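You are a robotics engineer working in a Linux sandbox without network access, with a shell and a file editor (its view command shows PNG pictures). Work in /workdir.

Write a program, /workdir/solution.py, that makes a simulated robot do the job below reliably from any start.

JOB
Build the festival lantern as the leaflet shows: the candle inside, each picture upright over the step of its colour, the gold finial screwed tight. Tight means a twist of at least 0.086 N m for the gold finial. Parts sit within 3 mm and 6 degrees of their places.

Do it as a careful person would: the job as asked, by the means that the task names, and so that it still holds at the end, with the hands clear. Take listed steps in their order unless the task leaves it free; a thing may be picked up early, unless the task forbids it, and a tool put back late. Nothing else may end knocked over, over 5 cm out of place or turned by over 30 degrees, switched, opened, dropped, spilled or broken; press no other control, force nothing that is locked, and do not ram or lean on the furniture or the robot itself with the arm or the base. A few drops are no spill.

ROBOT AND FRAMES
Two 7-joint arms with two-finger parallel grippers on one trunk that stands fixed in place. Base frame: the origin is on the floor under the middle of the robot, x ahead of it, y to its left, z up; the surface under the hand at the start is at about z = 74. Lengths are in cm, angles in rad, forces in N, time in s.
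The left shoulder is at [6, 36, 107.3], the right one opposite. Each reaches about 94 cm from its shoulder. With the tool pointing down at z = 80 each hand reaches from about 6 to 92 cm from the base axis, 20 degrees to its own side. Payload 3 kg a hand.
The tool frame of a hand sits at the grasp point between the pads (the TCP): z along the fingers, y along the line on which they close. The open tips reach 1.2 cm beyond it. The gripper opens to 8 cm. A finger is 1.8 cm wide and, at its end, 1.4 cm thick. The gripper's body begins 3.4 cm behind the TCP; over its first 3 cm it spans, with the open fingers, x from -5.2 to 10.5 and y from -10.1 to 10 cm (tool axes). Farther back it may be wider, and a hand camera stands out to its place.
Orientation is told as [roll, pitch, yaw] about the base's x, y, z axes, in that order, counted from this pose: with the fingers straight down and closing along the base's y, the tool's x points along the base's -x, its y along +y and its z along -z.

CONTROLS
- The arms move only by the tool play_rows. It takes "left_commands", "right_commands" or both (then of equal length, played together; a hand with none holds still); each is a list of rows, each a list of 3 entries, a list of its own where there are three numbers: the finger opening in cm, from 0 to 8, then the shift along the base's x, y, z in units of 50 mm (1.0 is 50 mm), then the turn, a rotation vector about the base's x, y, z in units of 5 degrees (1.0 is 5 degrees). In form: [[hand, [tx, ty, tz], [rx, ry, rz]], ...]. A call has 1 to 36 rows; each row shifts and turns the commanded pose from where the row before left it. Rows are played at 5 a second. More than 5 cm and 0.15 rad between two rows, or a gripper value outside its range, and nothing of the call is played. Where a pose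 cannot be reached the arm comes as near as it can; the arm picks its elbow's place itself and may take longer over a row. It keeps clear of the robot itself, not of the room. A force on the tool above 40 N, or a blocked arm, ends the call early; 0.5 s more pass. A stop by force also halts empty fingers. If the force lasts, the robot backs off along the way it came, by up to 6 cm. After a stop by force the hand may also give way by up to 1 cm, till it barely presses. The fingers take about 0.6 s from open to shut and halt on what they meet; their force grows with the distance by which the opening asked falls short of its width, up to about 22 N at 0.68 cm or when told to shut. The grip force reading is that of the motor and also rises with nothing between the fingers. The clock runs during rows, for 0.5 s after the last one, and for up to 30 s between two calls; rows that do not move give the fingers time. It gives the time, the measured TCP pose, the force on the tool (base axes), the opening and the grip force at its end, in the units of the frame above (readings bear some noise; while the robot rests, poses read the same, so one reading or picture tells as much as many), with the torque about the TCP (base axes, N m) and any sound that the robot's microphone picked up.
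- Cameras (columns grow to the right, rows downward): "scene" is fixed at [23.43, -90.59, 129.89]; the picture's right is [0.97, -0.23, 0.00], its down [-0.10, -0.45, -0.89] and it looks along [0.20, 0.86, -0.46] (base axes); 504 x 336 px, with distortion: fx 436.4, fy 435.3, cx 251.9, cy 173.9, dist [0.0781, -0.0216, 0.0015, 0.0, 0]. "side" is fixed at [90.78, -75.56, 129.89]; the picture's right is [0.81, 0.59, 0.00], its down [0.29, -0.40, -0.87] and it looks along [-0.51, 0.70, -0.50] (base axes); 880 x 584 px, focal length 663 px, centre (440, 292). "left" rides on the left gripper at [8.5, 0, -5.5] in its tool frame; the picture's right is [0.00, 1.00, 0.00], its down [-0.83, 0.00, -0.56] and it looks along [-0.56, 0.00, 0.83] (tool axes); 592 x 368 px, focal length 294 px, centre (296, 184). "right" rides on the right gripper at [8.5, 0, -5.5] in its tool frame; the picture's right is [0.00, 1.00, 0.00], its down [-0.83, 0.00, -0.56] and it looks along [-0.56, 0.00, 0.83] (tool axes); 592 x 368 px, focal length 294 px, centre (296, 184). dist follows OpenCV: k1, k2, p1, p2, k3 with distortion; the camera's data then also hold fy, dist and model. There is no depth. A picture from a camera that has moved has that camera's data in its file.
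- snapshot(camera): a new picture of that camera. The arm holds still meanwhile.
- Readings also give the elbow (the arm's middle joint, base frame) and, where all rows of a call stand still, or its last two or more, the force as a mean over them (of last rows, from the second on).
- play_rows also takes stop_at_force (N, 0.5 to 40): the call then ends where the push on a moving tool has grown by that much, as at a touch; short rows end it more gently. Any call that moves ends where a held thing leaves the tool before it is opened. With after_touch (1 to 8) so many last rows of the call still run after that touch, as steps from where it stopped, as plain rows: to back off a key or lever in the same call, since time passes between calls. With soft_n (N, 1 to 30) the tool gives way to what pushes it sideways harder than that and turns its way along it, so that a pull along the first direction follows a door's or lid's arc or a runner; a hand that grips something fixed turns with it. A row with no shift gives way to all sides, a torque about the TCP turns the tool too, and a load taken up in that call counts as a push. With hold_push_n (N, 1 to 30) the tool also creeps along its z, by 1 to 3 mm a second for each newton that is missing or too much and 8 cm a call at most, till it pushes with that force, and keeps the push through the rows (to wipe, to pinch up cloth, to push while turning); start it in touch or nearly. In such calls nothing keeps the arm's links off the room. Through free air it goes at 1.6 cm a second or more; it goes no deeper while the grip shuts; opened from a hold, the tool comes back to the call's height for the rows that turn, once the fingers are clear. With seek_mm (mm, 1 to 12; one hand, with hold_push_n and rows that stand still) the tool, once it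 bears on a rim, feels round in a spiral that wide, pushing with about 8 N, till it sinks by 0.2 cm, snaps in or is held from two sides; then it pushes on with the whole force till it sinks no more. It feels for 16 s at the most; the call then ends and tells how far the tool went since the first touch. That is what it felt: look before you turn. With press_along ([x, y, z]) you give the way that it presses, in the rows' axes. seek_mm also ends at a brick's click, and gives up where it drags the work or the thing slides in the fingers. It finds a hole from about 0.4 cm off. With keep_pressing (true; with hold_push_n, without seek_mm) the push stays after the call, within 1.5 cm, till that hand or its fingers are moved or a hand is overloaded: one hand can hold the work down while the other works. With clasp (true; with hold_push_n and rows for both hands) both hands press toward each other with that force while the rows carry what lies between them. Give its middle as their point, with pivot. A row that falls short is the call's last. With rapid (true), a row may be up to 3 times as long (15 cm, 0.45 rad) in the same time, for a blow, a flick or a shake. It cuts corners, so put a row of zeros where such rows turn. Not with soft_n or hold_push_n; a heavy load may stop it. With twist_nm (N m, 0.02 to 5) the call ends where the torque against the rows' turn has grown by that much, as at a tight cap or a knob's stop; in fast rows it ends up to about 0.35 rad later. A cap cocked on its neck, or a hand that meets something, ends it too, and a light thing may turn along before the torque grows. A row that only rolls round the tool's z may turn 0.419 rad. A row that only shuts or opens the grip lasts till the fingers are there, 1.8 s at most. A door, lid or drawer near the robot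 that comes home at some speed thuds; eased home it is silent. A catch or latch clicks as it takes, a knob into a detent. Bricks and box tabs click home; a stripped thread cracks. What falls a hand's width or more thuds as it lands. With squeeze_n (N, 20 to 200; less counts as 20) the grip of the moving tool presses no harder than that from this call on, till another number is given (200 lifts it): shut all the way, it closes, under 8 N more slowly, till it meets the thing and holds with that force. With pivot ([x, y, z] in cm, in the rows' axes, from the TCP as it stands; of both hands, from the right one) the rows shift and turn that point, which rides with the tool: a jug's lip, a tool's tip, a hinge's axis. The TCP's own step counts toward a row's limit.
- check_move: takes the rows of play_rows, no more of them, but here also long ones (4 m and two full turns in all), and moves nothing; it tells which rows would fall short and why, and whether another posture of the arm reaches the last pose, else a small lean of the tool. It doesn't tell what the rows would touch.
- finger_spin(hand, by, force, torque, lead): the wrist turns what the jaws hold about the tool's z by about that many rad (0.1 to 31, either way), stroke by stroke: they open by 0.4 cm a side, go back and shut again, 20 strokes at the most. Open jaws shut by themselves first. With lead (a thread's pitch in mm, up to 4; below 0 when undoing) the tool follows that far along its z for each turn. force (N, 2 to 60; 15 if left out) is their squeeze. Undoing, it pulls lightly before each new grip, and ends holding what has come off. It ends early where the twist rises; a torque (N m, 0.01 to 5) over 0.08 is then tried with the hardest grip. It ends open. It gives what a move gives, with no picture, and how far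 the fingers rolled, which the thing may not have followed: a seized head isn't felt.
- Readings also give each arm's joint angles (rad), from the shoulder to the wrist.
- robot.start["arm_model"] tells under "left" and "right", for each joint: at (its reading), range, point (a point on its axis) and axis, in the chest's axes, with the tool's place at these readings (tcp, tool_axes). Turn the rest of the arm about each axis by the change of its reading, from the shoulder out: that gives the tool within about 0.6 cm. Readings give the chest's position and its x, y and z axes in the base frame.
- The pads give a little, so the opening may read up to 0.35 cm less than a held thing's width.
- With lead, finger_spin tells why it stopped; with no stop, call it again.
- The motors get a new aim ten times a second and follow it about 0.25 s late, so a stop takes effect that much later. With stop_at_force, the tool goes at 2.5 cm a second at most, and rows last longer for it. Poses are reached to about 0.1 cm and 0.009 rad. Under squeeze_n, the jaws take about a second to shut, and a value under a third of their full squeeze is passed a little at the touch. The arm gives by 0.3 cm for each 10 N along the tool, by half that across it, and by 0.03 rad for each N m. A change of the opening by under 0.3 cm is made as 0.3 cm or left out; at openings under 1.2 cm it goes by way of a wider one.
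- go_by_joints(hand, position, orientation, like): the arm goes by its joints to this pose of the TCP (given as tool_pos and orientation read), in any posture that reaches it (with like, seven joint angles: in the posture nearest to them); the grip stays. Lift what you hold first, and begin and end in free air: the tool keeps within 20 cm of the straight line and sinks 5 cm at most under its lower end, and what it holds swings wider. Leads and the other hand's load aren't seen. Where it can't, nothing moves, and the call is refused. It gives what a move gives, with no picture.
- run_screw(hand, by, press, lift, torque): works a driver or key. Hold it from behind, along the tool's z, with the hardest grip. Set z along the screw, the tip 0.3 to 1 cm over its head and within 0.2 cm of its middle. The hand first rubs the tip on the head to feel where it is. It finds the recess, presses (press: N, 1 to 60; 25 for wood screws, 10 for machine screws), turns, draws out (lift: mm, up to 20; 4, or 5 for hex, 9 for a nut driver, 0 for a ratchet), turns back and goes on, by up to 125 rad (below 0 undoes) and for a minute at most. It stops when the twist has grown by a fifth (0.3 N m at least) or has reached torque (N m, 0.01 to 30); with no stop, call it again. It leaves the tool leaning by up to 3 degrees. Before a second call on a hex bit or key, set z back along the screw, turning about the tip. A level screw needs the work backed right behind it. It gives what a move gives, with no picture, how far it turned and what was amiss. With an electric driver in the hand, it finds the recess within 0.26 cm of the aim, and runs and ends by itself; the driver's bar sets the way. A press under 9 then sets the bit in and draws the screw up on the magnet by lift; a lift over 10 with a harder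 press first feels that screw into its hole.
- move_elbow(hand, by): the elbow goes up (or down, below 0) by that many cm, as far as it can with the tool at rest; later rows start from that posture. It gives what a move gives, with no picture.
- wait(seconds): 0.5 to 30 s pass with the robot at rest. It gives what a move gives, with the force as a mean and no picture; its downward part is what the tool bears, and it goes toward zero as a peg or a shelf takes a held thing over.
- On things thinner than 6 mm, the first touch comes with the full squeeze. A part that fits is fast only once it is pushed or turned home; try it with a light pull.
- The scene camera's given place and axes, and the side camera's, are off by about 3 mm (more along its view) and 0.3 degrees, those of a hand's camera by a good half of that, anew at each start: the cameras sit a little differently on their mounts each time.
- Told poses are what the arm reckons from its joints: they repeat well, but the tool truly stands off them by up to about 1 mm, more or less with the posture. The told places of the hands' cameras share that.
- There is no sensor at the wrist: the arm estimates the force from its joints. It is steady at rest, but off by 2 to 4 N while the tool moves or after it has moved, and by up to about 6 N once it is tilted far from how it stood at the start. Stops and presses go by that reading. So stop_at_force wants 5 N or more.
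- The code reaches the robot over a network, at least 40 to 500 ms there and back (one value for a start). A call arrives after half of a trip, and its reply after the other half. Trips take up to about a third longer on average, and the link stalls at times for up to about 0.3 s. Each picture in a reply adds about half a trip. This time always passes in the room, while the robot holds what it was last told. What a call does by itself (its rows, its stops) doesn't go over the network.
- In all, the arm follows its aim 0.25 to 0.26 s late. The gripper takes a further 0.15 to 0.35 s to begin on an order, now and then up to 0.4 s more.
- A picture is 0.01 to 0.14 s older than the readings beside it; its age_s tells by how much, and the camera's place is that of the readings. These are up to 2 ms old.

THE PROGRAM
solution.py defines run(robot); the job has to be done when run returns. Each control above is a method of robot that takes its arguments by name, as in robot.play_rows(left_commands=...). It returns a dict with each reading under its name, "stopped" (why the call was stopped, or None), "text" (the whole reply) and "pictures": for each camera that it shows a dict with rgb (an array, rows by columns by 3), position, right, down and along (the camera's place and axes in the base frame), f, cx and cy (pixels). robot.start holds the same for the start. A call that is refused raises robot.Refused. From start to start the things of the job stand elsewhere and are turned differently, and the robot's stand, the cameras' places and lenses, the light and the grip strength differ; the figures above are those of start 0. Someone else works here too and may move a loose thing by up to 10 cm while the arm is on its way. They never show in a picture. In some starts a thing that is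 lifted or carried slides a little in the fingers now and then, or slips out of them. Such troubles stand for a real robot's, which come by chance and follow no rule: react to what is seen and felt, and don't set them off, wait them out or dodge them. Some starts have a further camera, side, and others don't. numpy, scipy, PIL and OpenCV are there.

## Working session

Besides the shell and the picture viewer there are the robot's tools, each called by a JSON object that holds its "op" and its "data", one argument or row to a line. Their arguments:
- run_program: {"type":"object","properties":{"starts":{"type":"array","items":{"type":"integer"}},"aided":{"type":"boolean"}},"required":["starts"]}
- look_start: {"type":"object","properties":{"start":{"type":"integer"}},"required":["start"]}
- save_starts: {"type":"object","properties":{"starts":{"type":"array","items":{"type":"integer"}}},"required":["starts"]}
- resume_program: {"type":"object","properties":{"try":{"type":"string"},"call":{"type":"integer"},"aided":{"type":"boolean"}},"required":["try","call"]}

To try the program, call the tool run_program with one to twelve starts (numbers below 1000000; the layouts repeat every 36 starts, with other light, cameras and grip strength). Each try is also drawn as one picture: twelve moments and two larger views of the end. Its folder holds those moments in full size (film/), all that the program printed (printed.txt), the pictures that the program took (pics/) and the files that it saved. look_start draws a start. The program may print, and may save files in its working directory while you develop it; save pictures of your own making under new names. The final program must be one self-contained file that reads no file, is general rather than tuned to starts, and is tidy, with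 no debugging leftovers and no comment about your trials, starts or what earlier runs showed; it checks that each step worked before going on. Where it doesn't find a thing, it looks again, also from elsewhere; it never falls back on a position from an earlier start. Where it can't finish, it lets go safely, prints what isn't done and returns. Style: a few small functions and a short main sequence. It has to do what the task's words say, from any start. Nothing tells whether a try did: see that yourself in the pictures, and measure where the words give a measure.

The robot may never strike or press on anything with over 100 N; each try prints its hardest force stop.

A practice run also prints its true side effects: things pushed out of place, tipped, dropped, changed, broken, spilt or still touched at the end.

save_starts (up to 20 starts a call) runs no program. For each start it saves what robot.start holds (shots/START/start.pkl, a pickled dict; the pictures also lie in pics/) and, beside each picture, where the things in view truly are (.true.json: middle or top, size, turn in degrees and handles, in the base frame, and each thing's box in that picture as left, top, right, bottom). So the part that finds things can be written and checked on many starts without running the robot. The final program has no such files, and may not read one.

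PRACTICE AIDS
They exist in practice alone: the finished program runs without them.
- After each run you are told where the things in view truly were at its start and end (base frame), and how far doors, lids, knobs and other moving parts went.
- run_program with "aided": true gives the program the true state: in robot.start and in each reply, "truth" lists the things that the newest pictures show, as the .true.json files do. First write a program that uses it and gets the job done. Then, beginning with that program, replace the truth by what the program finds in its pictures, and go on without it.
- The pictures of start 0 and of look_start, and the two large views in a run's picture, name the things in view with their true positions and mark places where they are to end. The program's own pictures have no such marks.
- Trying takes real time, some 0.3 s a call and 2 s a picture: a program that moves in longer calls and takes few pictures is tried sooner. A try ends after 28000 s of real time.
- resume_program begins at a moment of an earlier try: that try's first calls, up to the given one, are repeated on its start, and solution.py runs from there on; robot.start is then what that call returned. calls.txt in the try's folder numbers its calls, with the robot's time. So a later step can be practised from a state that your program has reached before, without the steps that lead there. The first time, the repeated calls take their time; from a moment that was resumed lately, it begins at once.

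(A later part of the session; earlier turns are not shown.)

```bash
cd /workdir && cat src/1*.py
```

```text
"""Builds the festival lantern with two arms, guided by the cameras on the hands.

Lengths are in cm and angles in rad. A pose is a 4 x 4 matrix; a part's own
frame has its origin under its middle and z up.
"""
from collections import Counter
from contextlib import suppress
from copy import copy
from dataclasses import dataclass
from functools import cache
from itertools import cycle, pairwise, product, takewhile

import cv2
import numpy as np
from numpy.lib.stride_tricks import sliding_window_view
from numpy.linalg import inv, norm
from scipy.optimize import least_squares
from scipy.spatial import ConvexHull
from scipy.spatial.transform import Rotation

TABLE, BOARD, RACK = 74.0, 75.2, 76.7  # heights of their tops
QUARTER = np.pi / 2
ROUND = 12  # so many turns are tried for a round part


class Setback(Exception):
    """A step did not work out; the job may look again and retry."""


# ---------------------------------------------------------------- geometry

def pose(shift=(0, 0, 0), turn=(0, 0, 0)):
    result = np.eye(4)
    result[:3, :3] = Rotation.from_rotvec(np.array(turn, float)).as_matrix()
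    result[:3, 3] = shift
    return result


def spin(angle):
    return pose(turn=(0, 0, angle))


def pitch(angle):
    return pose(turn=(0, angle, 0))


def roll(angle):
    return pose(turn=(angle, 0, 0))


def up(height):
    return pose((0, 0, height))


def put(frame, points):
    return np.asarray(points) @ frame[:3, :3].T + frame[:3, 3]


def turn_of(frame):
    return Rotation.from_matrix(frame[:3, :3]).as_rotvec()


def tilt_of(frame):
    return np.arccos(np.clip(frame[2, 2], -1, 1))


def lean_and_yaw(frame):
    """Splits a rotation into a turn about the vertical and a lean after it."""
    hinge = np.cross((0, 0, 1), frame[:3, 2])
    lean = hinge / (norm(hinge) + 1e-12) * tilt_of(frame)
    level = pose(turn=-lean) @ frame
    return lean, np.arctan2(level[1, 0], level[0, 0])


def levelled(frame, height):
    return pose((*frame[:2, 3], height)) @ spin(lean_and_yaw(frame)[1])


def wrap(angle, period=2 * np.pi):
    return (angle + period / 2) % period - period / 2


def box(colour, xs, ys, zs):
    return [(colour, np.array(list(product(xs, ys, zs)), float))]


def lathe(colour, *profile, sides=24):
    angles = (np.arange(sides) + 0.5) * 2 * np.pi / sides
    return [(colour, np.array([(r * np.cos(a), r * np.sin(a), z)
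                               for r, z in profile for a in angles]))]


def pyramid(colour, *profile):
    return lathe(colour, *[(half * np.sqrt(2), z) for half, z in profile], sides=4)


def moved(frame, solids):
    return [(colour, put(frame, corners)) for colour, corners in solids]


def around(solids, count=4):
    return sum((moved(spin(k * 2 * np.pi / count), solids) for k in range(count)), [])


def tube(colour, inner, outer, zs):
    return around(box(colour, (inner, outer), (-outer, outer), zs))


def edges_of(hull):
    """Gives the ends of each edge of a convex solid and the normals of the faces that meet there."""
    for i, neighbours in enumerate(hull.neighbors):
        for j in neighbours[neighbours > i]:
            a, b = hull.equations[[i, j], :3]
            if a @ b < 0.9999:
                yield *hull.points[np.intersect1d(hull.simplices[i], hull.simplices[j])], a, b


class Shape:
    """Coloured convex solids with points along the edges of the sharp ones."""

    def __init__(self, sharp, rounded=(), fewest=1):
        self.sharp, self.rounded = sharp, rounded
        self.solids = solids = [*sharp, *rounded]
        hulls = [ConvexHull(corners) for _, corners in solids]
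        self.colours = np.array([colour for colour, _ in solids])
        self.planes = [np.unique(hull.equations.round(6), axis=0) for hull in hulls]
        self.corners = np.vstack([corners for _, corners in solids])
        self.low, self.high = self.corners.min(0), self.corners.max(0)
        self.middle = (self.low + self.high) / 2
        samples = [(*sample, hull.points.mean(0), [k] * 3)
                   for k, hull in enumerate(hulls[:len(sharp)]) for sample in self.along_edges(hull, fewest)]
        samples = np.array(samples)
        samples = samples[self.on_surface(samples)].transpose(1, 0, 2)
        self.points, self.tangents, self.face_a, self.face_b, self.centres, owners = samples
        self.hues = self.colours[owners[:, 0].astype(int)]
        wire = np.vstack([np.linspace(p, q, 2 + int(norm(q - p) / 0.7)) for hull in hulls for p, q, _, _ in edges_of(hull)])
        wire = wire[np.argsort(-wire[:, 2])]
        self.wire = wire[np.unique((wire / 0.5).round(), axis=0, return_index=True)[1]]

    @staticmethod
    def along_edges(hull, fewest):
        for p, q, a, b in edges_of(hull):
            count = max(fewest, round(5 * np.sqrt(norm(q - p))))
            for k in range(count):
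                yield p + (q - p) * (k + 0.5) / count, (q - p) / norm(q - p), a, b

    def on_surface(self, samples):
        """Tells which edge points are not on a seam between solids of one colour."""
        points, _, a, b, _, owners = samples.transpose(1, 0, 2)
        owners = owners[:, 0].astype(int)
        free = np.ones(len(points), bool)
        for k, planes in enumerate(self.planes):
            kin = (self.colours[owners] == self.colours[k]) & (owners != k)
            for way in (a + b, a - b, b - a):
                free &= ~kin | (((points + 0.01 * way) @ planes[:, :3].T + planes[:, 3]).max(1) > 0)
        return free

    def hides(self, eye, points, hues=None):
        """Tells which points lie behind the shape, or behind solids of their own hue."""
        rays = eye - points
        lengths = norm(rays, axis=1)
        off_line = norm(np.cross(rays, eye - self.middle), axis=1) / lengths
        near = off_line < norm(self.high - self.middle)
        hidden = np.zeros(len(points), bool)
        for colour, planes in zip(self.colours, self.planes):
            k = np.flatnonzero(near if hues is None else near & (hues == colour))
            if len(k):
                rate = rays[k] @ planes[:, :3].T + 1e-12
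                crossing = -(points[k] @ planes[:, :3].T + planes[:, 3] + 0.005) / rate
                enter = np.where(rate < 0, crossing, 0).max(1).clip(0)
                leave = np.where(rate > 0, crossing, 1).min(1).clip(None, 1)
                hidden[k] |= (leave - enter) * lengths[k] > 0.01
        return hidden

    def edges_facing(self, eye, creases):
        """Gives the points on the solids' outlines, and on their creases if asked."""
        rays = (eye - self.points) / norm(eye - self.points, axis=1, keepdims=True)
        a, b = (rays * self.face_a).sum(1), (rays * self.face_b).sum(1)
        sharp = (self.face_a * self.face_b).sum(1) < 0.85
        return np.flatnonzero((a * b < 0) | ((np.minimum(a, b) > 0.1) & sharp & creases))


# ---------------------------------------------------------------- the kit

SIDES = ('yellow', 'blue', 'orange', 'purple')  # the steps, anticlockwise from the plinth's -y
FLOOR, SILL, POST_LENGTH, EAVES, THICKNESS = 1.4, 2.4, 12.4, 14.3, 0.3
SLOTS = [pose((-10, -16 - 5.6 * k, 0)) for k in range(4)]  # of the panel rack, on the board
SOCKETS = [pose((-9, 14.5 + 6 * k, 0)) for k in range(4)]


def board_shape():
    slot, socket = around(box('green', (-3, 3), (0.25, 0.7), (0, 1.4)), 2), tube('green', 1.1, 1.4, (0, 1.1))
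    racks = [moved(place, slot) for place in SLOTS] + [moved(place, socket) for place in SOCKETS]
    return Shape(sum(racks, box('green', (-17, 17), (-37, 37), (TABLE - BOARD, 0))))


def plinth_shape():
    sockets = around(moved(pose((5, 5, 0)), tube('brown', 1.065, 1.4, (FLOOR, SILL))))
    ring = around(box('gold', (2.055, 2.3), (-0.3, 0.3), (FLOOR, 1.9)), 24)
    steps = [moved(spin(k * QUARTER), box(colour, (-3.6, 3.6), (-5.6, -4.4), (FLOOR, SILL))
                   + box(colour, (-3, 3), (-7.1, -5.6), (FLOOR, 1.9)))
             for k, colour in enumerate(SIDES)]
    return Shape(sum(steps, sockets + ring), pyramid('brown', (7.5, 0), (7.5, FLOOR)))


def post_shape():
    return Shape(pyramid('red', (0.5, 0), (0.5, POST_LENGTH))
                 + around(box('red', (0.225, 0.89), (0.225, 0.89), (0, POST_LENGTH))))


def panel_shape(colour):
    profile = ((4.15, 0), (4.4, 0.5), (4.4, 10.5))
    corners = [(side * x, face * THICKNESS / 2, z) for side, face, (x, z) in product((-1, 1), (-1, 1), profile)]
    return Shape([(colour, np.array(corners))], fewest=10)


def frame_shape():
    return Shape(around(box('red', (3.5, 6.5), (3.5, 6.5), (0, 0.75)))
                 + pyramid('red', (6.48, 0.8), (6.48, 1.28)) + pyramid('red', (1.08, 1.28), (1.08, 6.98))
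                 + lathe('gold', (0.3, 6.98), (0.3, 8.1), sides=12),
                 around(box('gold', (6, 6.45), (-3.5, 3.5), (0, 0.75))))


def roof_shape(half, height):
    slopes = around([('blue', np.array([(x, side * x, z) for side in (-1, 1) for x, z in
                                        ((half - 0.6, 0.1), (1.75, 0.1), (1.75, height - 1.1))]))])
    return Shape(tube('blue', 1.15, half, (0, 0.35)) + tube('blue', 1.15, 1.8, (0.35, height)), slopes)


def candle_shape():
    return Shape(lathe('cream', (1.8, 0), (1.9, 0.1), (1.9, 3.4), (1.7, 3.6))
                 + lathe('gold', (0.25, 3.6), (0.45, 4.2), (0.12, 5.35), sides=12))


def finial_shape():
    return Shape(lathe('gold', (1.7, 0), (1.7, 0.3)) + lathe('gold', (1.25, 0.3), (1.25, 1.3), (0.68, 1.75))
                 + lathe('gold', (0.66, 1.75), (0.87, 2.2), (0.72, 2.65), (0.15, 3.2)))


@dataclass(eq=False)
class Part:
    """A piece of the kit."""
    name: str
    shape: Shape
    turns: int = 1  # in how many turns about its axis it looks the same
    seat: np.ndarray = None  # its pose in the finished lantern, in the plinth's frame
    step: int = 0  # in the leaflet
    grip: float = 0  # the height at which the TCP holds it
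    depth: float = 0  # how far it goes down from the first contact to its seat
    slide: float = 0  # the last bit of the way, which it slides by itself
    thread: float = 0  # the last bit of the way, which it is screwed down
    tilts: tuple = ()  # at which it may come to rest besides upright
    waists: tuple = ()  # the heights at which it may be taken when it lies
    racked: bool = False
    snug: bool = False  # it has to be pressed home
    covers: bool = False  # in the fingers it hides its seat from the camera
    rests_on: tuple = ()
    pose: np.ndarray = None
    home: np.ndarray = None  # where it was first taken
    seated: bool = False

    def hides(self, eye, points, hues=None):
        back = inv(self.pose)
        return self.shape.hides(put(back, eye), put(back, points), hues)

    def corners(self):
        return put(self.pose, self.shape.corners)

    def middle(self):
        return put(self.pose, self.shape.middle)

    @property
    def thin(self):
        return self.name.endswith('panel')

    @property
    def ends(self):
        """Gives the turns that may put the part's ends one for the other without changing its looks much."""
        return [np.eye(4), up(self.shape.high[2]) @ pitch(np.pi)][:1 + self.racked]

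    def lies(self):
        return tilt_of(self.pose) > 0.8 and not self.covers

    def span(self, grasp):
        """Gives how far the fingers have to be open to get round the part."""
        x, y, z = put(inv(grasp), self.shape.wire).T
        return max(2 * abs(y[(abs(x) < 1.3) & (z < 1.2)]).max(initial=0), THICKNESS)

    def resting(self, stance, floor):
        """Gives the pose in which the part, turned as stance, rests on a floor with its middle over the origin."""
        stance = stance @ pose(-self.shape.middle)
        return up(floor - put(stance, self.shape.corners)[:, 2].min()) @ stance


@cache
def joined(*parts):
    """Gives the shape that these parts make when they are in their seats."""
    return Shape(sum((moved(part.seat, part.shape.sharp) for part in parts), []),
                 sum((moved(part.seat, part.shape.rounded) for part in parts), []))


def make_kit():
    """Gives the board, the plinth and the other parts in the leaflet's order."""
    board = Part('board', board_shape())
    plinth = Part('plinth', plinth_shape(), seat=np.eye(4))
    candle = Part('candle', candle_shape(), ROUND, up(FLOOR), step=2, grip=2.8, depth=0.55, snug=True,
                  tilts=(0.45, QUARTER), waists=(1.9,))
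    posts = [Part('post', post_shape(), 4, spin(k * QUARTER) @ pose((5, -5, FLOOR)), step=3, grip=11.5, depth=1.0,
                  tilts=(0.45, 0.9, 1.33, QUARTER), waists=(8.9, 10.8), racked=True) for k in range(4)]
    panels = [Part(f'{colour} panel', panel_shape(colour), 2, spin(k * QUARTER) @ pose((0, -5, SILL)),
                   step=5 - k // 2, grip=8.6, depth=11.4, tilts=(0.08, 0.28, 0.55, 1.0, 1.45), racked=True,
                   rests_on=(posts[k - 1], posts[k])) for k, colour in enumerate(SIDES)]
    frame = Part('top frame', frame_shape(), 4, up(FLOOR + POST_LENGTH - 0.8), step=6, grip=6.0, depth=0.8,
                 tilts=(0.15, 0.5, 0.9), covers=True, rests_on=posts)
    large = Part('large roof', roof_shape(7.8, 3.0), 4, up(EAVES), step=7, grip=3.1, depth=6.9, slide=0.45,
                 tilts=(0.15, 0.5, 0.9), covers=True, rests_on=[frame])
    small = Part('small roof', roof_shape(4.6, 2.8), 4, up(EAVES + 3), step=8, grip=2.8, depth=3.9,
                 tilts=(0.2, 0.5, 0.9), covers=True, rests_on=[frame])
    finial = Part('finial', finial_shape(), ROUND, up(EAVES + 5.8), step=9, grip=1.7, depth=1.1, thread=0.5,
                  tilts=(0.45, 1.94), waists=(0.15,), rests_on=[frame])
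    yellow, blue, orange, purple = panels
    return board, plinth, [candle, *posts, purple, orange, blue, yellow, frame, large, small, finial]
```

```bash
cd /workdir && cat src/2*.py
```

```text
# ---------------------------------------------------------------- seeing

DOWN = np.diag([-1.0, 1.0, -1.0, 1.0])  # the tool with its fingers straight down
MOUNT = np.array([[0, -0.8271, -0.5621, 8.5], [1, 0, 0, 0], [0, -0.5621, 0.8271, -5.5], [0, 0, 0, 1]])
COLOURS = {  # hue and its spread in degrees, range of saturation, least brightness
    'red': (3, 17, 0.37, 1, 0.08), 'orange': (28, 10, 0.45, 1, 0.2), 'gold': (45, 15, 0.42, 1, 0.12),
    'yellow': (56, 12, 0.4, 1, 0.2), 'blue': (217, 20, 0.3, 1, 0.1), 'purple': (272, 24, 0.25, 1, 0.12),
    'cream': (65, 42, 0.085, 0.4, 0.3), 'green': (152, 22, 0.25, 1, 0.1)}
CELL = 0.5  # of the grid on which parts are looked for
BOARD_TINT = np.array([0.62, 1, 0.82])


def colour_masks(image):
    hue, saturation, value = cv2.split(cv2.cvtColor(cv2.GaussianBlur(image, (0, 0), 0.7) / 255, cv2.COLOR_RGB2HSV))
    return {name: np.float32((abs(wrap(hue - mean, 360)) < spread) & (saturation > pale)
                             & (saturation <= rich) & (value > dark))
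            for name, (mean, spread, pale, rich, dark) in COLOURS.items()}


def without_cast(image):
    """Balances the colours on the green board, where enough of it shows."""
    board = image[colour_masks(image)['green'] > 0] + 1
    if len(board) < 3000:
        return image
    return image * np.float32(np.clip(BOARD_TINT / np.median(board / board[:, 1:2], axis=0), 0.88, 1.12))


def finger_solids(gap):
    tip = box('finger', (-0.95, 0.95), (gap / 2 - 0.05, gap / 2 + 1.6), (-0.7, 1.05))[0][1]
    root = box('finger', (-1.25, 1.25), (gap / 2 + 0.6, gap / 2 + 2.9), (-3.4, -2.2))[0][1]
    return around([('finger', tip), ('finger', np.vstack([tip[tip[:, 2] < 0], root]))], 2)


class View:
    """A picture from a hand, with the camera's pose and a mask for each colour."""

    def __init__(self, picture, gap, correction):
        axes = np.column_stack([picture[key] for key in ('right', 'down', 'along')])
        self.told = pose(picture['position'], Rotation.from_matrix(axes).as_rotvec())
        self.camera = self.told @ correction
        self.tool = self.told @ inv(MOUNT)
        self.focal = picture['f']
        self.centre = np.array([picture['cx'], picture['cy']]) - 0.5
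        self.image = np.asarray(picture['rgb'], np.float32)
        self.masks = colour_masks(without_cast(self.image))
        self.clear = np.zeros(self.image.shape[:2], np.float32)
        self.clear[3:-3, 3:-3] = 1
        self.blank(self.clear, [put(self.tool, corners) for _, corners in finger_solids(gap)])

    def blank(self, mask, solids, margin=1):
        for corners in solids:
            outline = cv2.convexHull(np.int32(self.project(corners).round()))
            cv2.fillConvexPoly(mask, outline, 0)
            cv2.polylines(mask, [outline], True, 0, margin)

    def without(self, parts):
        """Gives the view with the colours of these parts rubbed out."""
        view = copy(self)
        view.masks = {hue: mask.copy() for hue, mask in self.masks.items()}
        for part in parts:
            for hue in set(part.shape.colours) & set(COLOURS):
                solids = [put(part.pose, corners) for colour, corners in part.shape.solids if colour == hue]
                for mask in {'gold': ('gold', 'yellow'), 'yellow': ('gold', 'yellow')}.get(hue, [hue]):
                    view.blank(view.masks[mask], solids, 5)
        return view

    def patches_of(self, part, others):
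        """Gives the view with a panel's picture painted over in its colour, and blind where other parts show."""
        view = copy(self)
        view.masks = {hue: self.masks[hue].copy() for hue in set(part.shape.hues) & set(COLOURS)}
        for mask in view.masks.values() if part.thin else ():
            for outline in cv2.findContours(np.uint8(mask), cv2.RETR_EXTERNAL, cv2.CHAIN_APPROX_SIMPLE)[0]:
                cv2.fillConvexPoly(mask, cv2.convexHull(outline), 1)
        free = self.clear.copy()
        self.blank(free, [put(other.pose, corners) for other in others for _, corners in other.shape.solids])
        view.clear = self.clear * np.max([free, *view.masks.values()], axis=0)
        return view

    def project(self, points):
        return self.pixels_of(put(inv(self.camera), points))

    def pixels_of(self, local):
        return local[..., :2] / np.maximum(local[..., 2:], 0.5) * self.focal + self.centre

    def far_points(self, pixels):
        return put(self.camera, np.insert((pixels - self.centre) / self.focal, 2, 1, axis=-1) * 100)


def sample(image, pixels):
    return cv2.remap(image, np.float32(pixels), None, cv2.INTER_LINEAR, borderMode=cv2.BORDER_REPLICATE)


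def visible_edges(view, part, scene, creases):
    """Gives a part's edge points that show in a view, their pixels and their outward normals."""
    shape, eye = part.shape, view.camera[:3, 3]
    index = shape.edges_facing(put(inv(part.pose), eye), creases)
    points = put(part.pose, shape.points[index])
    pixels = view.project(points)
    along = view.project(points + 0.01 * shape.tangents[index] @ part.pose[:3, :3].T) - pixels
    normals = along[:, ::-1] * (1, -1) / (norm(along, axis=1, keepdims=True) + 1e-12)
    outward = pixels - view.project(put(part.pose, shape.centres[index]))
    normals *= np.sign((normals * outward).sum(1, keepdims=True))
    shows = sample(view.clear, pixels[None])[0] > 0.99
    if part.racked and tilt_of(part.pose) < 0.3:
        shows &= points[:, 2] > RACK
    for thing in {part, *scene}:
        shows[shows] = ~thing.hides(eye, points[shows])
        if not creases:
            beside = view.far_points(pixels[shows] + 2.5 * normals[shows])
            shows[shows] = ~thing.hides(eye, beside, shape.hues[index[shows]])
    if not creases:
        shows &= np.isin(shape.hues[index], list(COLOURS))
    return index[shows], pixels[shows], normals[shows]


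def nearest_edges(view, part, scene, stage):
    """Looks across each edge for where the part's colour ends, or else for a step in the picture.

    Gives the edge points, their normals, and the places found along these (NaN for none),
    both scaled so that a miss of 1 is the stage's whole reach.
    """
    by_colour, width, reach = stage
    reach = max(reach, min(30, width * view.focal / norm(part.middle() - view.camera[:3, 3])))
    index, pixels, normals = visible_edges(view, part, scene, not by_colour)
    if not len(index):
        return np.zeros((0, 3)), normals, np.zeros(0)
    steps = np.arange(-reach - 1.5, reach + 1.6, 0.5)
    lines = pixels[:, None] + steps[:, None] * normals[:, None]
    if by_colour:
        hues = part.shape.hues[index]
        profile = sum(sample(view.masks[hue], lines) * (hues == hue)[:, None] for hue in set(hues))
        slope, least = profile[:, :-3] - profile[:, 3:], 0.5
    else:
        along = normals[:, None, ::-1] * (1, -1)
        profile = sum(sample(view.image, lines + k * along) for k in (-1.2, 0, 1.2)) / 3
        slope, least = norm(profile[:, 3:] - profile[:, :-3], axis=2), 8
    before, at, after = slope[:, :-2], slope[:, 1:-1], slope[:, 2:]
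    peaks = (at >= before) & (at > after) & (at > least) & (at > 0.25 * at.max(1, keepdims=True))
    peaks &= sample(view.clear, lines)[:, 2:-3] > 0.99
    offsets = steps[1:-4] + 0.75 + 0.25 * (before - after) / np.minimum(before - 2 * at + after, -1e-6)
    offsets = np.where(peaks, offsets, np.inf)
    best = offsets[np.arange(len(index)), abs(offsets).argmin(1)]
    places = np.where(np.isfinite(best), best + (pixels * normals).sum(1), np.nan)
    return part.shape.points[index], normals / reach, places / reach


def misses(views, edges, frame, swell=0):
    """Gives how far each edge point is off if its part stands at frame and shows swell pixels too wide."""
    return np.concatenate([(view.project(put(frame, points)) * normals).sum(1) + swell * norm(normals, axis=1) - places
                           for view, (points, normals, places) in zip(views, edges)])


def settle(errors_of, change):
    """Finds the change, in units of its spread, that best removes the errors, outliers aside."""
    def residuals(change):
        errors = 4 * errors_of(change)
        errors = errors[np.isfinite(errors)]
        return np.r_[np.sign(errors) * np.sqrt(np.log1p(errors ** 2) * min(1, 100 / (len(errors) + 1))), change]

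    return least_squares(residuals, change, method='lm', ftol=1e-4).x


OUTLINE = ((True, 0.9, 8), (True, 0.5, 5), (True, 0.25, 3.5))  # by colour, reach in cm, least reach in pixels
CREASES = ((False, 0.9, 8), (False, 0.4, 5))
DETAIL = ((False, 0, 4), (False, 0, 2.5), (False, 0, 1.5))


def fit(part, views, scene, spread, stages=OUTLINE + DETAIL, expected=None, pivot=None):
    """Moves a part onto its edges in the views.

    spread tells how far it may be from its expected pose, along its axes and turned about the pivot.
    """
    expected = part.pose if expected is None else expected
    about = expected @ (pose(part.shape.middle) if pivot is None else pivot)
    local, change = inv(about) @ expected, np.zeros(7)

    def placed(change):
        return about @ pose(*(change[:6] * spread).reshape(2, 3)) @ local

    for stage in stages:
        edges = [nearest_edges(view, part, scene, stage) for view in views]
        change = settle(lambda change: misses(views, edges, placed(change), 0.3 * change[6]), change)
        part.pose = placed(change)


def outline_match(part, views, scene, stage=(True, 0.16, 3)):
    """Gives the share of the part's outline that shows where it should, and how long that outline is."""
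    edges = [nearest_edges(view, part, scene, stage) for view in views]
    errors = misses(views, edges, part.pose)
    return (abs(errors) < 0.75).sum() / (len(errors) + 5), len(errors)


def find_correction(view, gap):
    """Works out from the outer edges of the dark finger pads how the camera truly sits on its hand."""
    grey = np.log(cv2.GaussianBlur(view.image.mean(2), (0, 0), 0.7) + 5)
    edge = np.vstack([np.linspace((0.84, 0.935, -0.39), (0.84, 0.935, 0.73), 12),
                      np.linspace((0.63, 0.825, -0.56), (-0.69, 0.825, -0.56), 12)]) + (0, gap / 2, 0)
    points = put(inv(MOUNT), np.vstack([edge, edge * (1, -1, 1)]))
    outward, best = np.sign(points[:, :1]) * (1.2, 0), np.zeros(3)
    for step in (0.045, 0.006):
        shifts = best + step * np.mgrid[-15:16, -15:16, -15:16].reshape(3, -1).T
        pixels = view.pixels_of(points - shifts[:, None])
        best = shifts[(sample(grey, pixels + outward) - sample(grey, pixels - outward)).sum(1).argmax()]
    return pose(best)


def probes(part, count=40):
    """Gives points just inside a part and points beside it, their hues, and +1 or -1 for which."""
    random, shape = np.random.default_rng(0), part.shape
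    index = random.choice(np.flatnonzero(np.isin(shape.hues, list(COLOURS))), count)
    inside = shape.points[index] + np.clip(0.5 * (shape.centres - shape.points)[index], -0.4, 0.4)
    angles, axes = np.arange(count) * 2 * np.pi / count, [0, 2 if part.thin else 1]
    ways = np.c_[np.cos(angles), np.sin(angles)]
    ways /= abs(ways).max(1, keepdims=True)
    beside, half = inside.copy(), (shape.high - shape.middle)[axes]
    beside[:, axes] = shape.middle[axes] + ways * (half + 0.9)
    if part.thin:
        inside[:, axes] = shape.middle[axes] + ways * (half - np.resize((0.5, 1.5), (count, 1)))
    return np.vstack([inside, beside]), np.tile(shape.hues[index], 2), np.repeat([1, -1], count)


def colours_at(views, points, hues):
    """Gives for each point how many views show it at all, and how many show it in each of the hues."""
    counts = 0
    for view in views:
        pixels = view.project(points).reshape(len(points), -1, 2)
        counts = counts + np.array([sample(mask * view.clear, pixels) for mask in (1, *map(view.masks.get, hues))])
    return counts.reshape(-1, *points.shape[:-1])


def colour_match(part, views):
    """Tells how well the part's colours show at its pose, and not beside it."""
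    points, hues, signs = probes(part)
    hues, index = np.unique(hues, return_inverse=True)
    counts = colours_at(views, put(part.pose, points), hues)
    return np.choose(index, counts[1:]) @ signs / (1 + len(points) / 4 + counts[0].sum() / 2)


def likely_poses(part, views, stances, low, high, count):
    """Gives the few distinct poses, shifted from a stance by between low and high, at which the part's colours show best."""
    points, hues, signs = probes(part)
    hues, index = np.unique(hues, return_inverse=True)
    cells = np.int32([put(stance, points) / CELL + 0.5 for stance in stances] + np.array(1000)) - 1000
    first, size = cells.min((0, 1)), np.int32(np.subtract(high, low) / CELL) + 1
    grid = np.moveaxis(np.indices(size + cells.max((0, 1)) - first), 0, -1)
    counts = colours_at(views, (grid + first) * CELL + low, hues)
    stride = 2 if len(stances) > 100 else 1
    shares = sliding_window_view(counts[1:] / (counts[0] + 0.5), size, (1, 2, 3))[..., ::stride, ::stride, ::stride]
    ranked = []
    for stance, probed in zip(stances, cells - first):
        scores = np.tensordot(np.float32(signs), shares[(index, *probed.T)], 1)
        scores -= np.maximum(np.arange(scores.shape[2]) * stride * CELL + TABLE - BOARD, 0)
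        for k in np.argpartition(-scores.ravel(), 30)[:30]:
            ranked.append((scores.flat[k], low + np.multiply(np.unravel_index(k, scores.shape), stride * CELL), stance))
    poses = []
    for _, shift, stance in sorted(ranked, key=lambda entry: -entry[0])[:1000]:
        frame = pose(shift) @ stance
        if len(poses) < count and all(norm((frame - other)[:3]) > 1.2 for other in poses):
            poses.append(frame)
    return poses


def stances_of(part, upset):
    """Gives the ways in which a part stands on the board, or if it is upset, stands, leans or lies on the table."""
    count = 1 if part.turns == ROUND else 24 // part.turns
    stances = [spin(k * np.pi / 12) for k in range(count)]
    if upset:
        yaws = np.arange(0, 6.2, np.pi / (6 if part.turns == ROUND else 12))
        skews = np.arange(6 if part.thin else 1) * np.pi / 6
        stances += [spin(yaw) @ roll(tilt) @ pitch(skew) for yaw, tilt, skew in product(yaws, part.tilts, skews)]
    return [part.resting(stance, TABLE if upset else BOARD) for stance in stances]


def spread_of(slack, upset):
    """Gives how far a loose part may be off a guess that is good to about slack."""
    return np.array([slack, slack, 0.7, 0.2, 0.2, 0.2] if upset else [slack, slack, 0.07, 0.004, 0.004, 0.2])


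def search(part, views, scene, near=None, hints=()):
    """Finds a part near a point, or anywhere on the table, and gives how well it matches (0 to 2)."""
    low, high = ((16, -52), (88, 54)) if near is None else (near[:2] - 11, near[:2] + 11)
    others = [other for other in scene if other is not part]
    rest = [view.without(others) for view in views]
    patches = [view.patches_of(part, others) for view in rest]
    results, known = [], [] if part.pose is None else [part.pose]
    upward = sum(frame[:3, 2] for frame in known) + np.array([0, 0, 0.3])
    for upset in (False, True):
        guesses = likely_poses(part, patches, stances_of(part, upset), (*low, 0), (*high, 4 * upset), 3 + 5 * upset)
        for part.pose in [*known, *hints, *guesses]:
            fit(part, rest, scene, spread_of(1, upset), OUTLINE + OUTLINE[-1:])
            doubt = 0.05 * upset + 0.08 * np.clip(part.corners()[:, 2].min() - BOARD, 0, 3)
            results.append((outline_match(part, rest, scene)[0] + colour_match(part, patches) - doubt, part.pose, upset))
        score, part.pose, upset = max(results, key=lambda result: result[0])
        if score > 1.25 and near is None and part.turns != ROUND:
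            break
    part.pose = max((part.pose @ end for end in part.ends), key=lambda frame: frame[:3, 2] @ upward)
    fit(part, views, scene, spread_of(0.2, upset), DETAIL)
    return score


def find_top(panel, views, scene):
    """Turns a panel's frame round if its cut corners, which mark its foot, show at the other end."""
    bulges, before = [], panel.pose
    for panel.pose in (before @ end for end in panel.ends):
        edges = [nearest_edges(view, panel, scene, (True, 0.3, 3)) for view in views]
        errors, heights = misses(views, edges, panel.pose), np.concatenate([edge[0][:, 2] for edge in edges])
        at_cuts = errors[(abs(heights - 0.2) < 0.15) & np.isfinite(errors)]
        bulges.append(abs(np.nanmedian(errors) - np.median(at_cuts)) if len(at_cuts) > 8 else 0.14)
    panel.pose = before @ panel.ends[int(bulges[0] > bulges[1] + 0.06)]


def find_board(board, views):
    """Lays the board over the green that the views show, and gives the share of its outline that matches."""
    grid = np.dstack(np.meshgrid(np.arange(10, 100, 0.5), np.arange(-60, 65, 0.5), BOARD))
    green = sum(sample((view.masks['green'] - 0.4) * view.clear, view.project(grid)) for view in views)
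    cover = cv2.blur(green.clip(-0.4, 0.4), tuple(np.int32(4 * board.shape.high[:2])))
    board.pose = pose(grid.reshape(-1, 3)[cover.argmax()])
    for stages in (OUTLINE[:1] * 3, OUTLINE):
        fit(board, views, [], spread_of(1, False), stages)
    board.pose = levelled(board.pose, BOARD)
    return outline_match(board, views, [], (True, 0.4, 4))[0]
```

```bash
cd /workdir && cat src/3*.py
```

```text
# ---------------------------------------------------------------- moving

class Arm:
    """One arm with its gripper and camera."""

    def __init__(self, robot, side):
        self.robot, self.side, self.readings = robot, side, robot.start
        self.sign = 1 if side == 'left' else -1
        self.model = robot.start['arm_model'][side]
        self.chest = pose(robot.start['chest position'], turn_of(np.transpose(robot.start['chest axes'])))
        self.shoulder = put(self.chest, self.model['point'][1])
        self.opening = 8.0
        self.correction = np.eye(4)  # from the camera's told pose to its true one
        self.load = self.source = None  # the part in the fingers, and where it was taken
        self.grasp = self.hold = None  # the tool's pose in its frame as meant, and its pose in the tool's as seen
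        self.pinch = 0  # the gap of the fingers on it

    def read(self, name):
        return np.array(self.readings[f'{self.side}_{name}'])

    def tool(self):
        turn = Rotation.from_euler('xyz', self.read('orientation')).as_rotvec()
        return pose(self.read('tool_pos'), turn) @ DOWN

    def coordinates(self, tool):
        """Gives position, lean and yaw, the yaw unwound as the wrist can take it."""
        lean, yaw = lean_and_yaw(tool @ DOWN)
        easy = self.easy_yaw(tool[:3, 3])
        return np.r_[tool[:3, 3], lean, easy + wrap(yaw - easy)]

    def easy_yaw(self, point):
        x, y, _ = point - self.shoulder
        return np.arctan2(y, x) - self.sign * np.pi / 4

    def tool_at(self, angles):
        frame, model = self.chest, self.model
        for point, axis, angle in zip(np.array(model['point']), np.array(model['axis']), angles - model['at']):
            turned = pose(turn=axis * angle)
            frame = frame @ pose(point - put(turned, point)) @ turned
        return frame @ pose(model['tcp'], turn_of(np.transpose(model['tool_axes'])))

    def posture(self, tool):
        """Gives the joint angles that reach a pose with the elbow straight up."""
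        def errors(angles):
            miss = inv(tool) @ self.tool_at(angles)
            return np.r_[miss[:3, 3], 30 * turn_of(miss), 3 * angles[2]]

        x, y, _ = tool[:3, 3] - self.shoulder
        first, limits = -self.sign * np.arctan2(y, x), np.transpose(self.model['range'])
        guess = np.clip((first, 0, 0, 2, 0, 1.1, first + self.sign * self.coordinates(tool)[6]), *limits)
        return least_squares(errors, guess, bounds=limits, ftol=1e-4).x

    def waypoints(self, path, step, turn_step=0.12):
        frames = [path[0]]
        for a, b in zip(map(self.coordinates, path), map(self.coordinates, path[1:])):
            turn = norm(b[3:6] - a[3:6]) + abs(b[6] - a[6])
            count = int(np.ceil(max(norm(b[:3] - a[:3]) / step, turn / turn_step, 1e-6)))
            frames += [pose(c[:3], c[3:6]) @ spin(c[6]) @ DOWN for c in np.linspace(a, b, count + 1)[1:]]
        return frames

    def rows(self, path, *steps):
        frames = self.waypoints(path, *steps)
        return [[self.opening, list((b - a)[:3, 3] / 5), list(np.degrees(turn_of(b @ inv(a))) / 5)]
                for a, b in zip(frames, frames[1:])]

    def strain(self, tool):
        """Rates how awkward a pose is for the arm; above about 15 it is hardly in reach."""
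        stretch = norm(self.wrist(tool) - self.shoulder)
        twist = self.coordinates(tool)[6] - self.easy_yaw(tool[:3, 3])
        excess = ((stretch - 62) / 2.2, (28 - stretch) / 3, (22 - stretch) * 2, (twist / 1.5) ** 2,
                  tilt_of(tool @ DOWN) / 0.4, (-self.sign * (tool[1, 3] + 3) - 4) / 8)
        return (np.maximum(excess, 0) ** 2).sum()

    def wrist(self, tool):
        """Gives the middle of the wrist, which stands off the tool's axis toward the shoulder."""
        flange = put(tool, (0, 0, -20.7))
        aside = np.cross(np.cross(tool[:3, 2], self.shoulder - flange), tool[:3, 2])
        return flange + 8.8 * aside / norm(aside)

    def note(self, readings):
        """Keeps new readings, and makes sure that what was held is still there."""
        self.readings = readings
        if self.load and (self.read('finger_gap') < 0.4 * self.pinch or 'left the tool' in str(readings['stopped'])):
            part, self.load = self.load, None
            part.pose = self.tool() @ self.hold
            raise Setback(f'the {part.name} left the fingers')

    def play(self, rows, **options):
        """Plays the rows and tells whether they ran to their end."""
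        for k in range(0, len(rows), 36):
            self.note(self.robot.play_rows(**{f'{self.side}_commands': rows[k:k + 36]}, **options))
            if self.readings['stopped']:
                return False
        return True

    def move(self, *path, step=4.0, start=None, **options):
        return self.play(self.rows([self.tool() if start is None else start, *path], step), **options)

    def can_follow(self, *path):
        rows = self.rows([self.tool(), *path], 30, 0.7)
        return 'short' not in self.robot.check_move(**{f'{self.side}_commands': rows})['text']

    def straighten(self):
        """Brings the elbow back up, with the tool in its place, if it has drifted out to the side."""
        tool = self.tool()
        across = np.cross(self.wrist(tool) - self.shoulder, (0, 0, 1))
        if abs((self.read('elbow') - self.shoulder) @ across) > 5 * norm(across):
            with suppress(self.robot.Refused):
                self.note(self.robot.go_by_joints(
                    hand=self.side, position=self.read('tool_pos').tolist(),
                    orientation=self.read('orientation').tolist(), like=self.posture(tool).tolist()))

    def grip(self, opening):
        self.opening = opening
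        self.play([[opening, [0, 0, 0], [0, 0, 0]]] * 2)

    def press(self):
        self.play([[self.opening, [0, 0, 0], [0, 0, 0]]] * 8, hold_push_n=10, press_along=[0, 0, -1])

    def drag(self, *path):
        """Goes down till the fingertips press on something, and slides it along a level path."""
        self.move(up(-1) @ path[0], step=0.2, stop_at_force=6)
        self.press()
        self.play(self.rows(path, 0.4), hold_push_n=10, press_along=[0, 0, -1], stop_at_force=20)
        self.move(up(4) @ self.tool(), step=1)

    def trace(self, start, path):
        """Goes gently through openings and poses, and tells whether nothing was in the way."""
        rows = []
        for opening, tool in path:
            self.opening = opening
            rows += self.rows([start, tool], 0.45)
            start = tool
        return self.play(rows, stop_at_force=25)

    def screw(self, twist):
        """Turns what stands between the fingers clockwise, stroke by stroke; gives why it stopped, if it did."""
        self.readings = self.robot.finger_spin(hand=self.side, by=25, force=15, torque=twist, lead=1)
        return self.readings['stopped']

    def look(self):
        picture = self.robot.snapshot(camera=self.side)['pictures'][self.side]
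        return View(picture, float(self.read('finger_gap')), self.correction)

    def calibrate(self):
        self.correction = find_correction(self.look(), float(self.read('finger_gap')))


def camera_at(point, yaw, slant):
    """Gives the tool pose that puts the camera at point, its view slant off the vertical."""
    tool = spin(yaw) @ pitch(np.arcsin(-MOUNT[0, 2]) - slant) @ DOWN
    return pose(point - tool[:3, :3] @ MOUNT[:3, 3]) @ tool


def hand_boxes(opening):
    """Gives boxes (lowest and highest corner) that hold the hand, in the tool's frame."""
    half = opening / 2
    return np.array([[(-1, half, -1), (1, half + 1.45, 1.2)], [(-1, -half - 1.45, -1), (1, -half, 1.2)],
                     [(-1.2, half, -3.4), (1.2, half + 2.7, -1)], [(-1.2, -half - 2.7, -3.4), (1.2, -half, -1)],
                     [(-3.1, -10.2, -12), (3.1, 10.2, -3.4)], [(-5.2, -1.8, -12), (10.5, 1.8, -3.5)],
                     [(-7, -7, -32), (7, 7, -12)]])


class Room:
    """What a hand has to keep clear of: points on the edges of things, and balls (x, y, z, radius) for the rest."""
    WALL = np.array([(0, 1052, 15, 1000)])  # on the board's left, as near as it may be
    LEAFLET = np.array([(22.5 + 0.73 * z, y, z, 2) for y in range(-8, 52, 3) for z in range(0, 26, 3)])

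    def __init__(self, board, things, arms):
        self.board = board
        self.points = np.vstack([put(thing.pose, thing.shape.wire) for thing in (board, *things)])
        bounds = np.vstack([self.WALL, self.LEAFLET])
        feet = [(*arm.shoulder[:2], z, 7.5) for arm in arms for z in np.linspace(TABLE, arm.shoulder[2], 9)]
        self.balls = np.vstack([np.c_[put(board.pose, bounds[:, :3]), bounds[:, 3]], feet])

    def floor(self, points):
        """Gives the height of the board or the table under each point."""
        over = abs(put(inv(self.board.pose), points)) < self.board.shape.high
        return np.where(over[..., 0] & over[..., 1], BOARD, TABLE)

    def on_board(self, tool):
        """Tells whether the tips of the shut fingers are over the board."""
        return self.floor(put(tool, 1.2 - 2.4 * CUBE)).min() == BOARD

    def headroom(self, arm, tool, boxes):
        """Gives the least distance from the wrist and from boxes that ride on the tool to the things and the floor."""
        corners, wrist = put(tool, np.where(CUBE[:, None], boxes[:, 1], boxes[:, 0])), arm.wrist(tool)
        near = self.points[((self.points > corners.min((0, 1)) - 2) & (self.points < corners.max((0, 1)) + 8)).all(1)]
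        return min(distances(put(inv(tool), near), boxes).min(initial=9), (corners[..., 2] - self.floor(corners)).min(),
                   norm(near - wrist, axis=1).min(initial=wrist[2] - BOARD) - 7.5)

    def effort(self, arm, tools, opening):
        """Rates how awkward and how cramped these poses are; infinite if one of them won't do."""
        strain, boxes, gap = max(map(arm.strain, tools)), hand_boxes(opening), np.inf
        for tool in tools:
            if strain > 25 or gap < 0.2:
                break
            to_balls = distances(put(inv(tool), self.balls[:, :3]), boxes) - self.balls[:, 3]
            gap = min(gap, self.headroom(arm, tool, boxes), to_balls.min())
        return np.inf if strain > 25 or gap < 0.2 else strain + 4 * max(1.2 - gap, 0)


CUBE = np.array(list(product((False, True), repeat=3)))


def distances(points, boxes):
    """Gives the distance from each point to the nearest of the boxes."""
    outside = np.maximum(np.maximum(boxes[:, :1] - points, points - boxes[:, 1:]), 0)
    return np.sqrt(np.einsum('bpk,bpk->bp', outside, outside).min(0))
```

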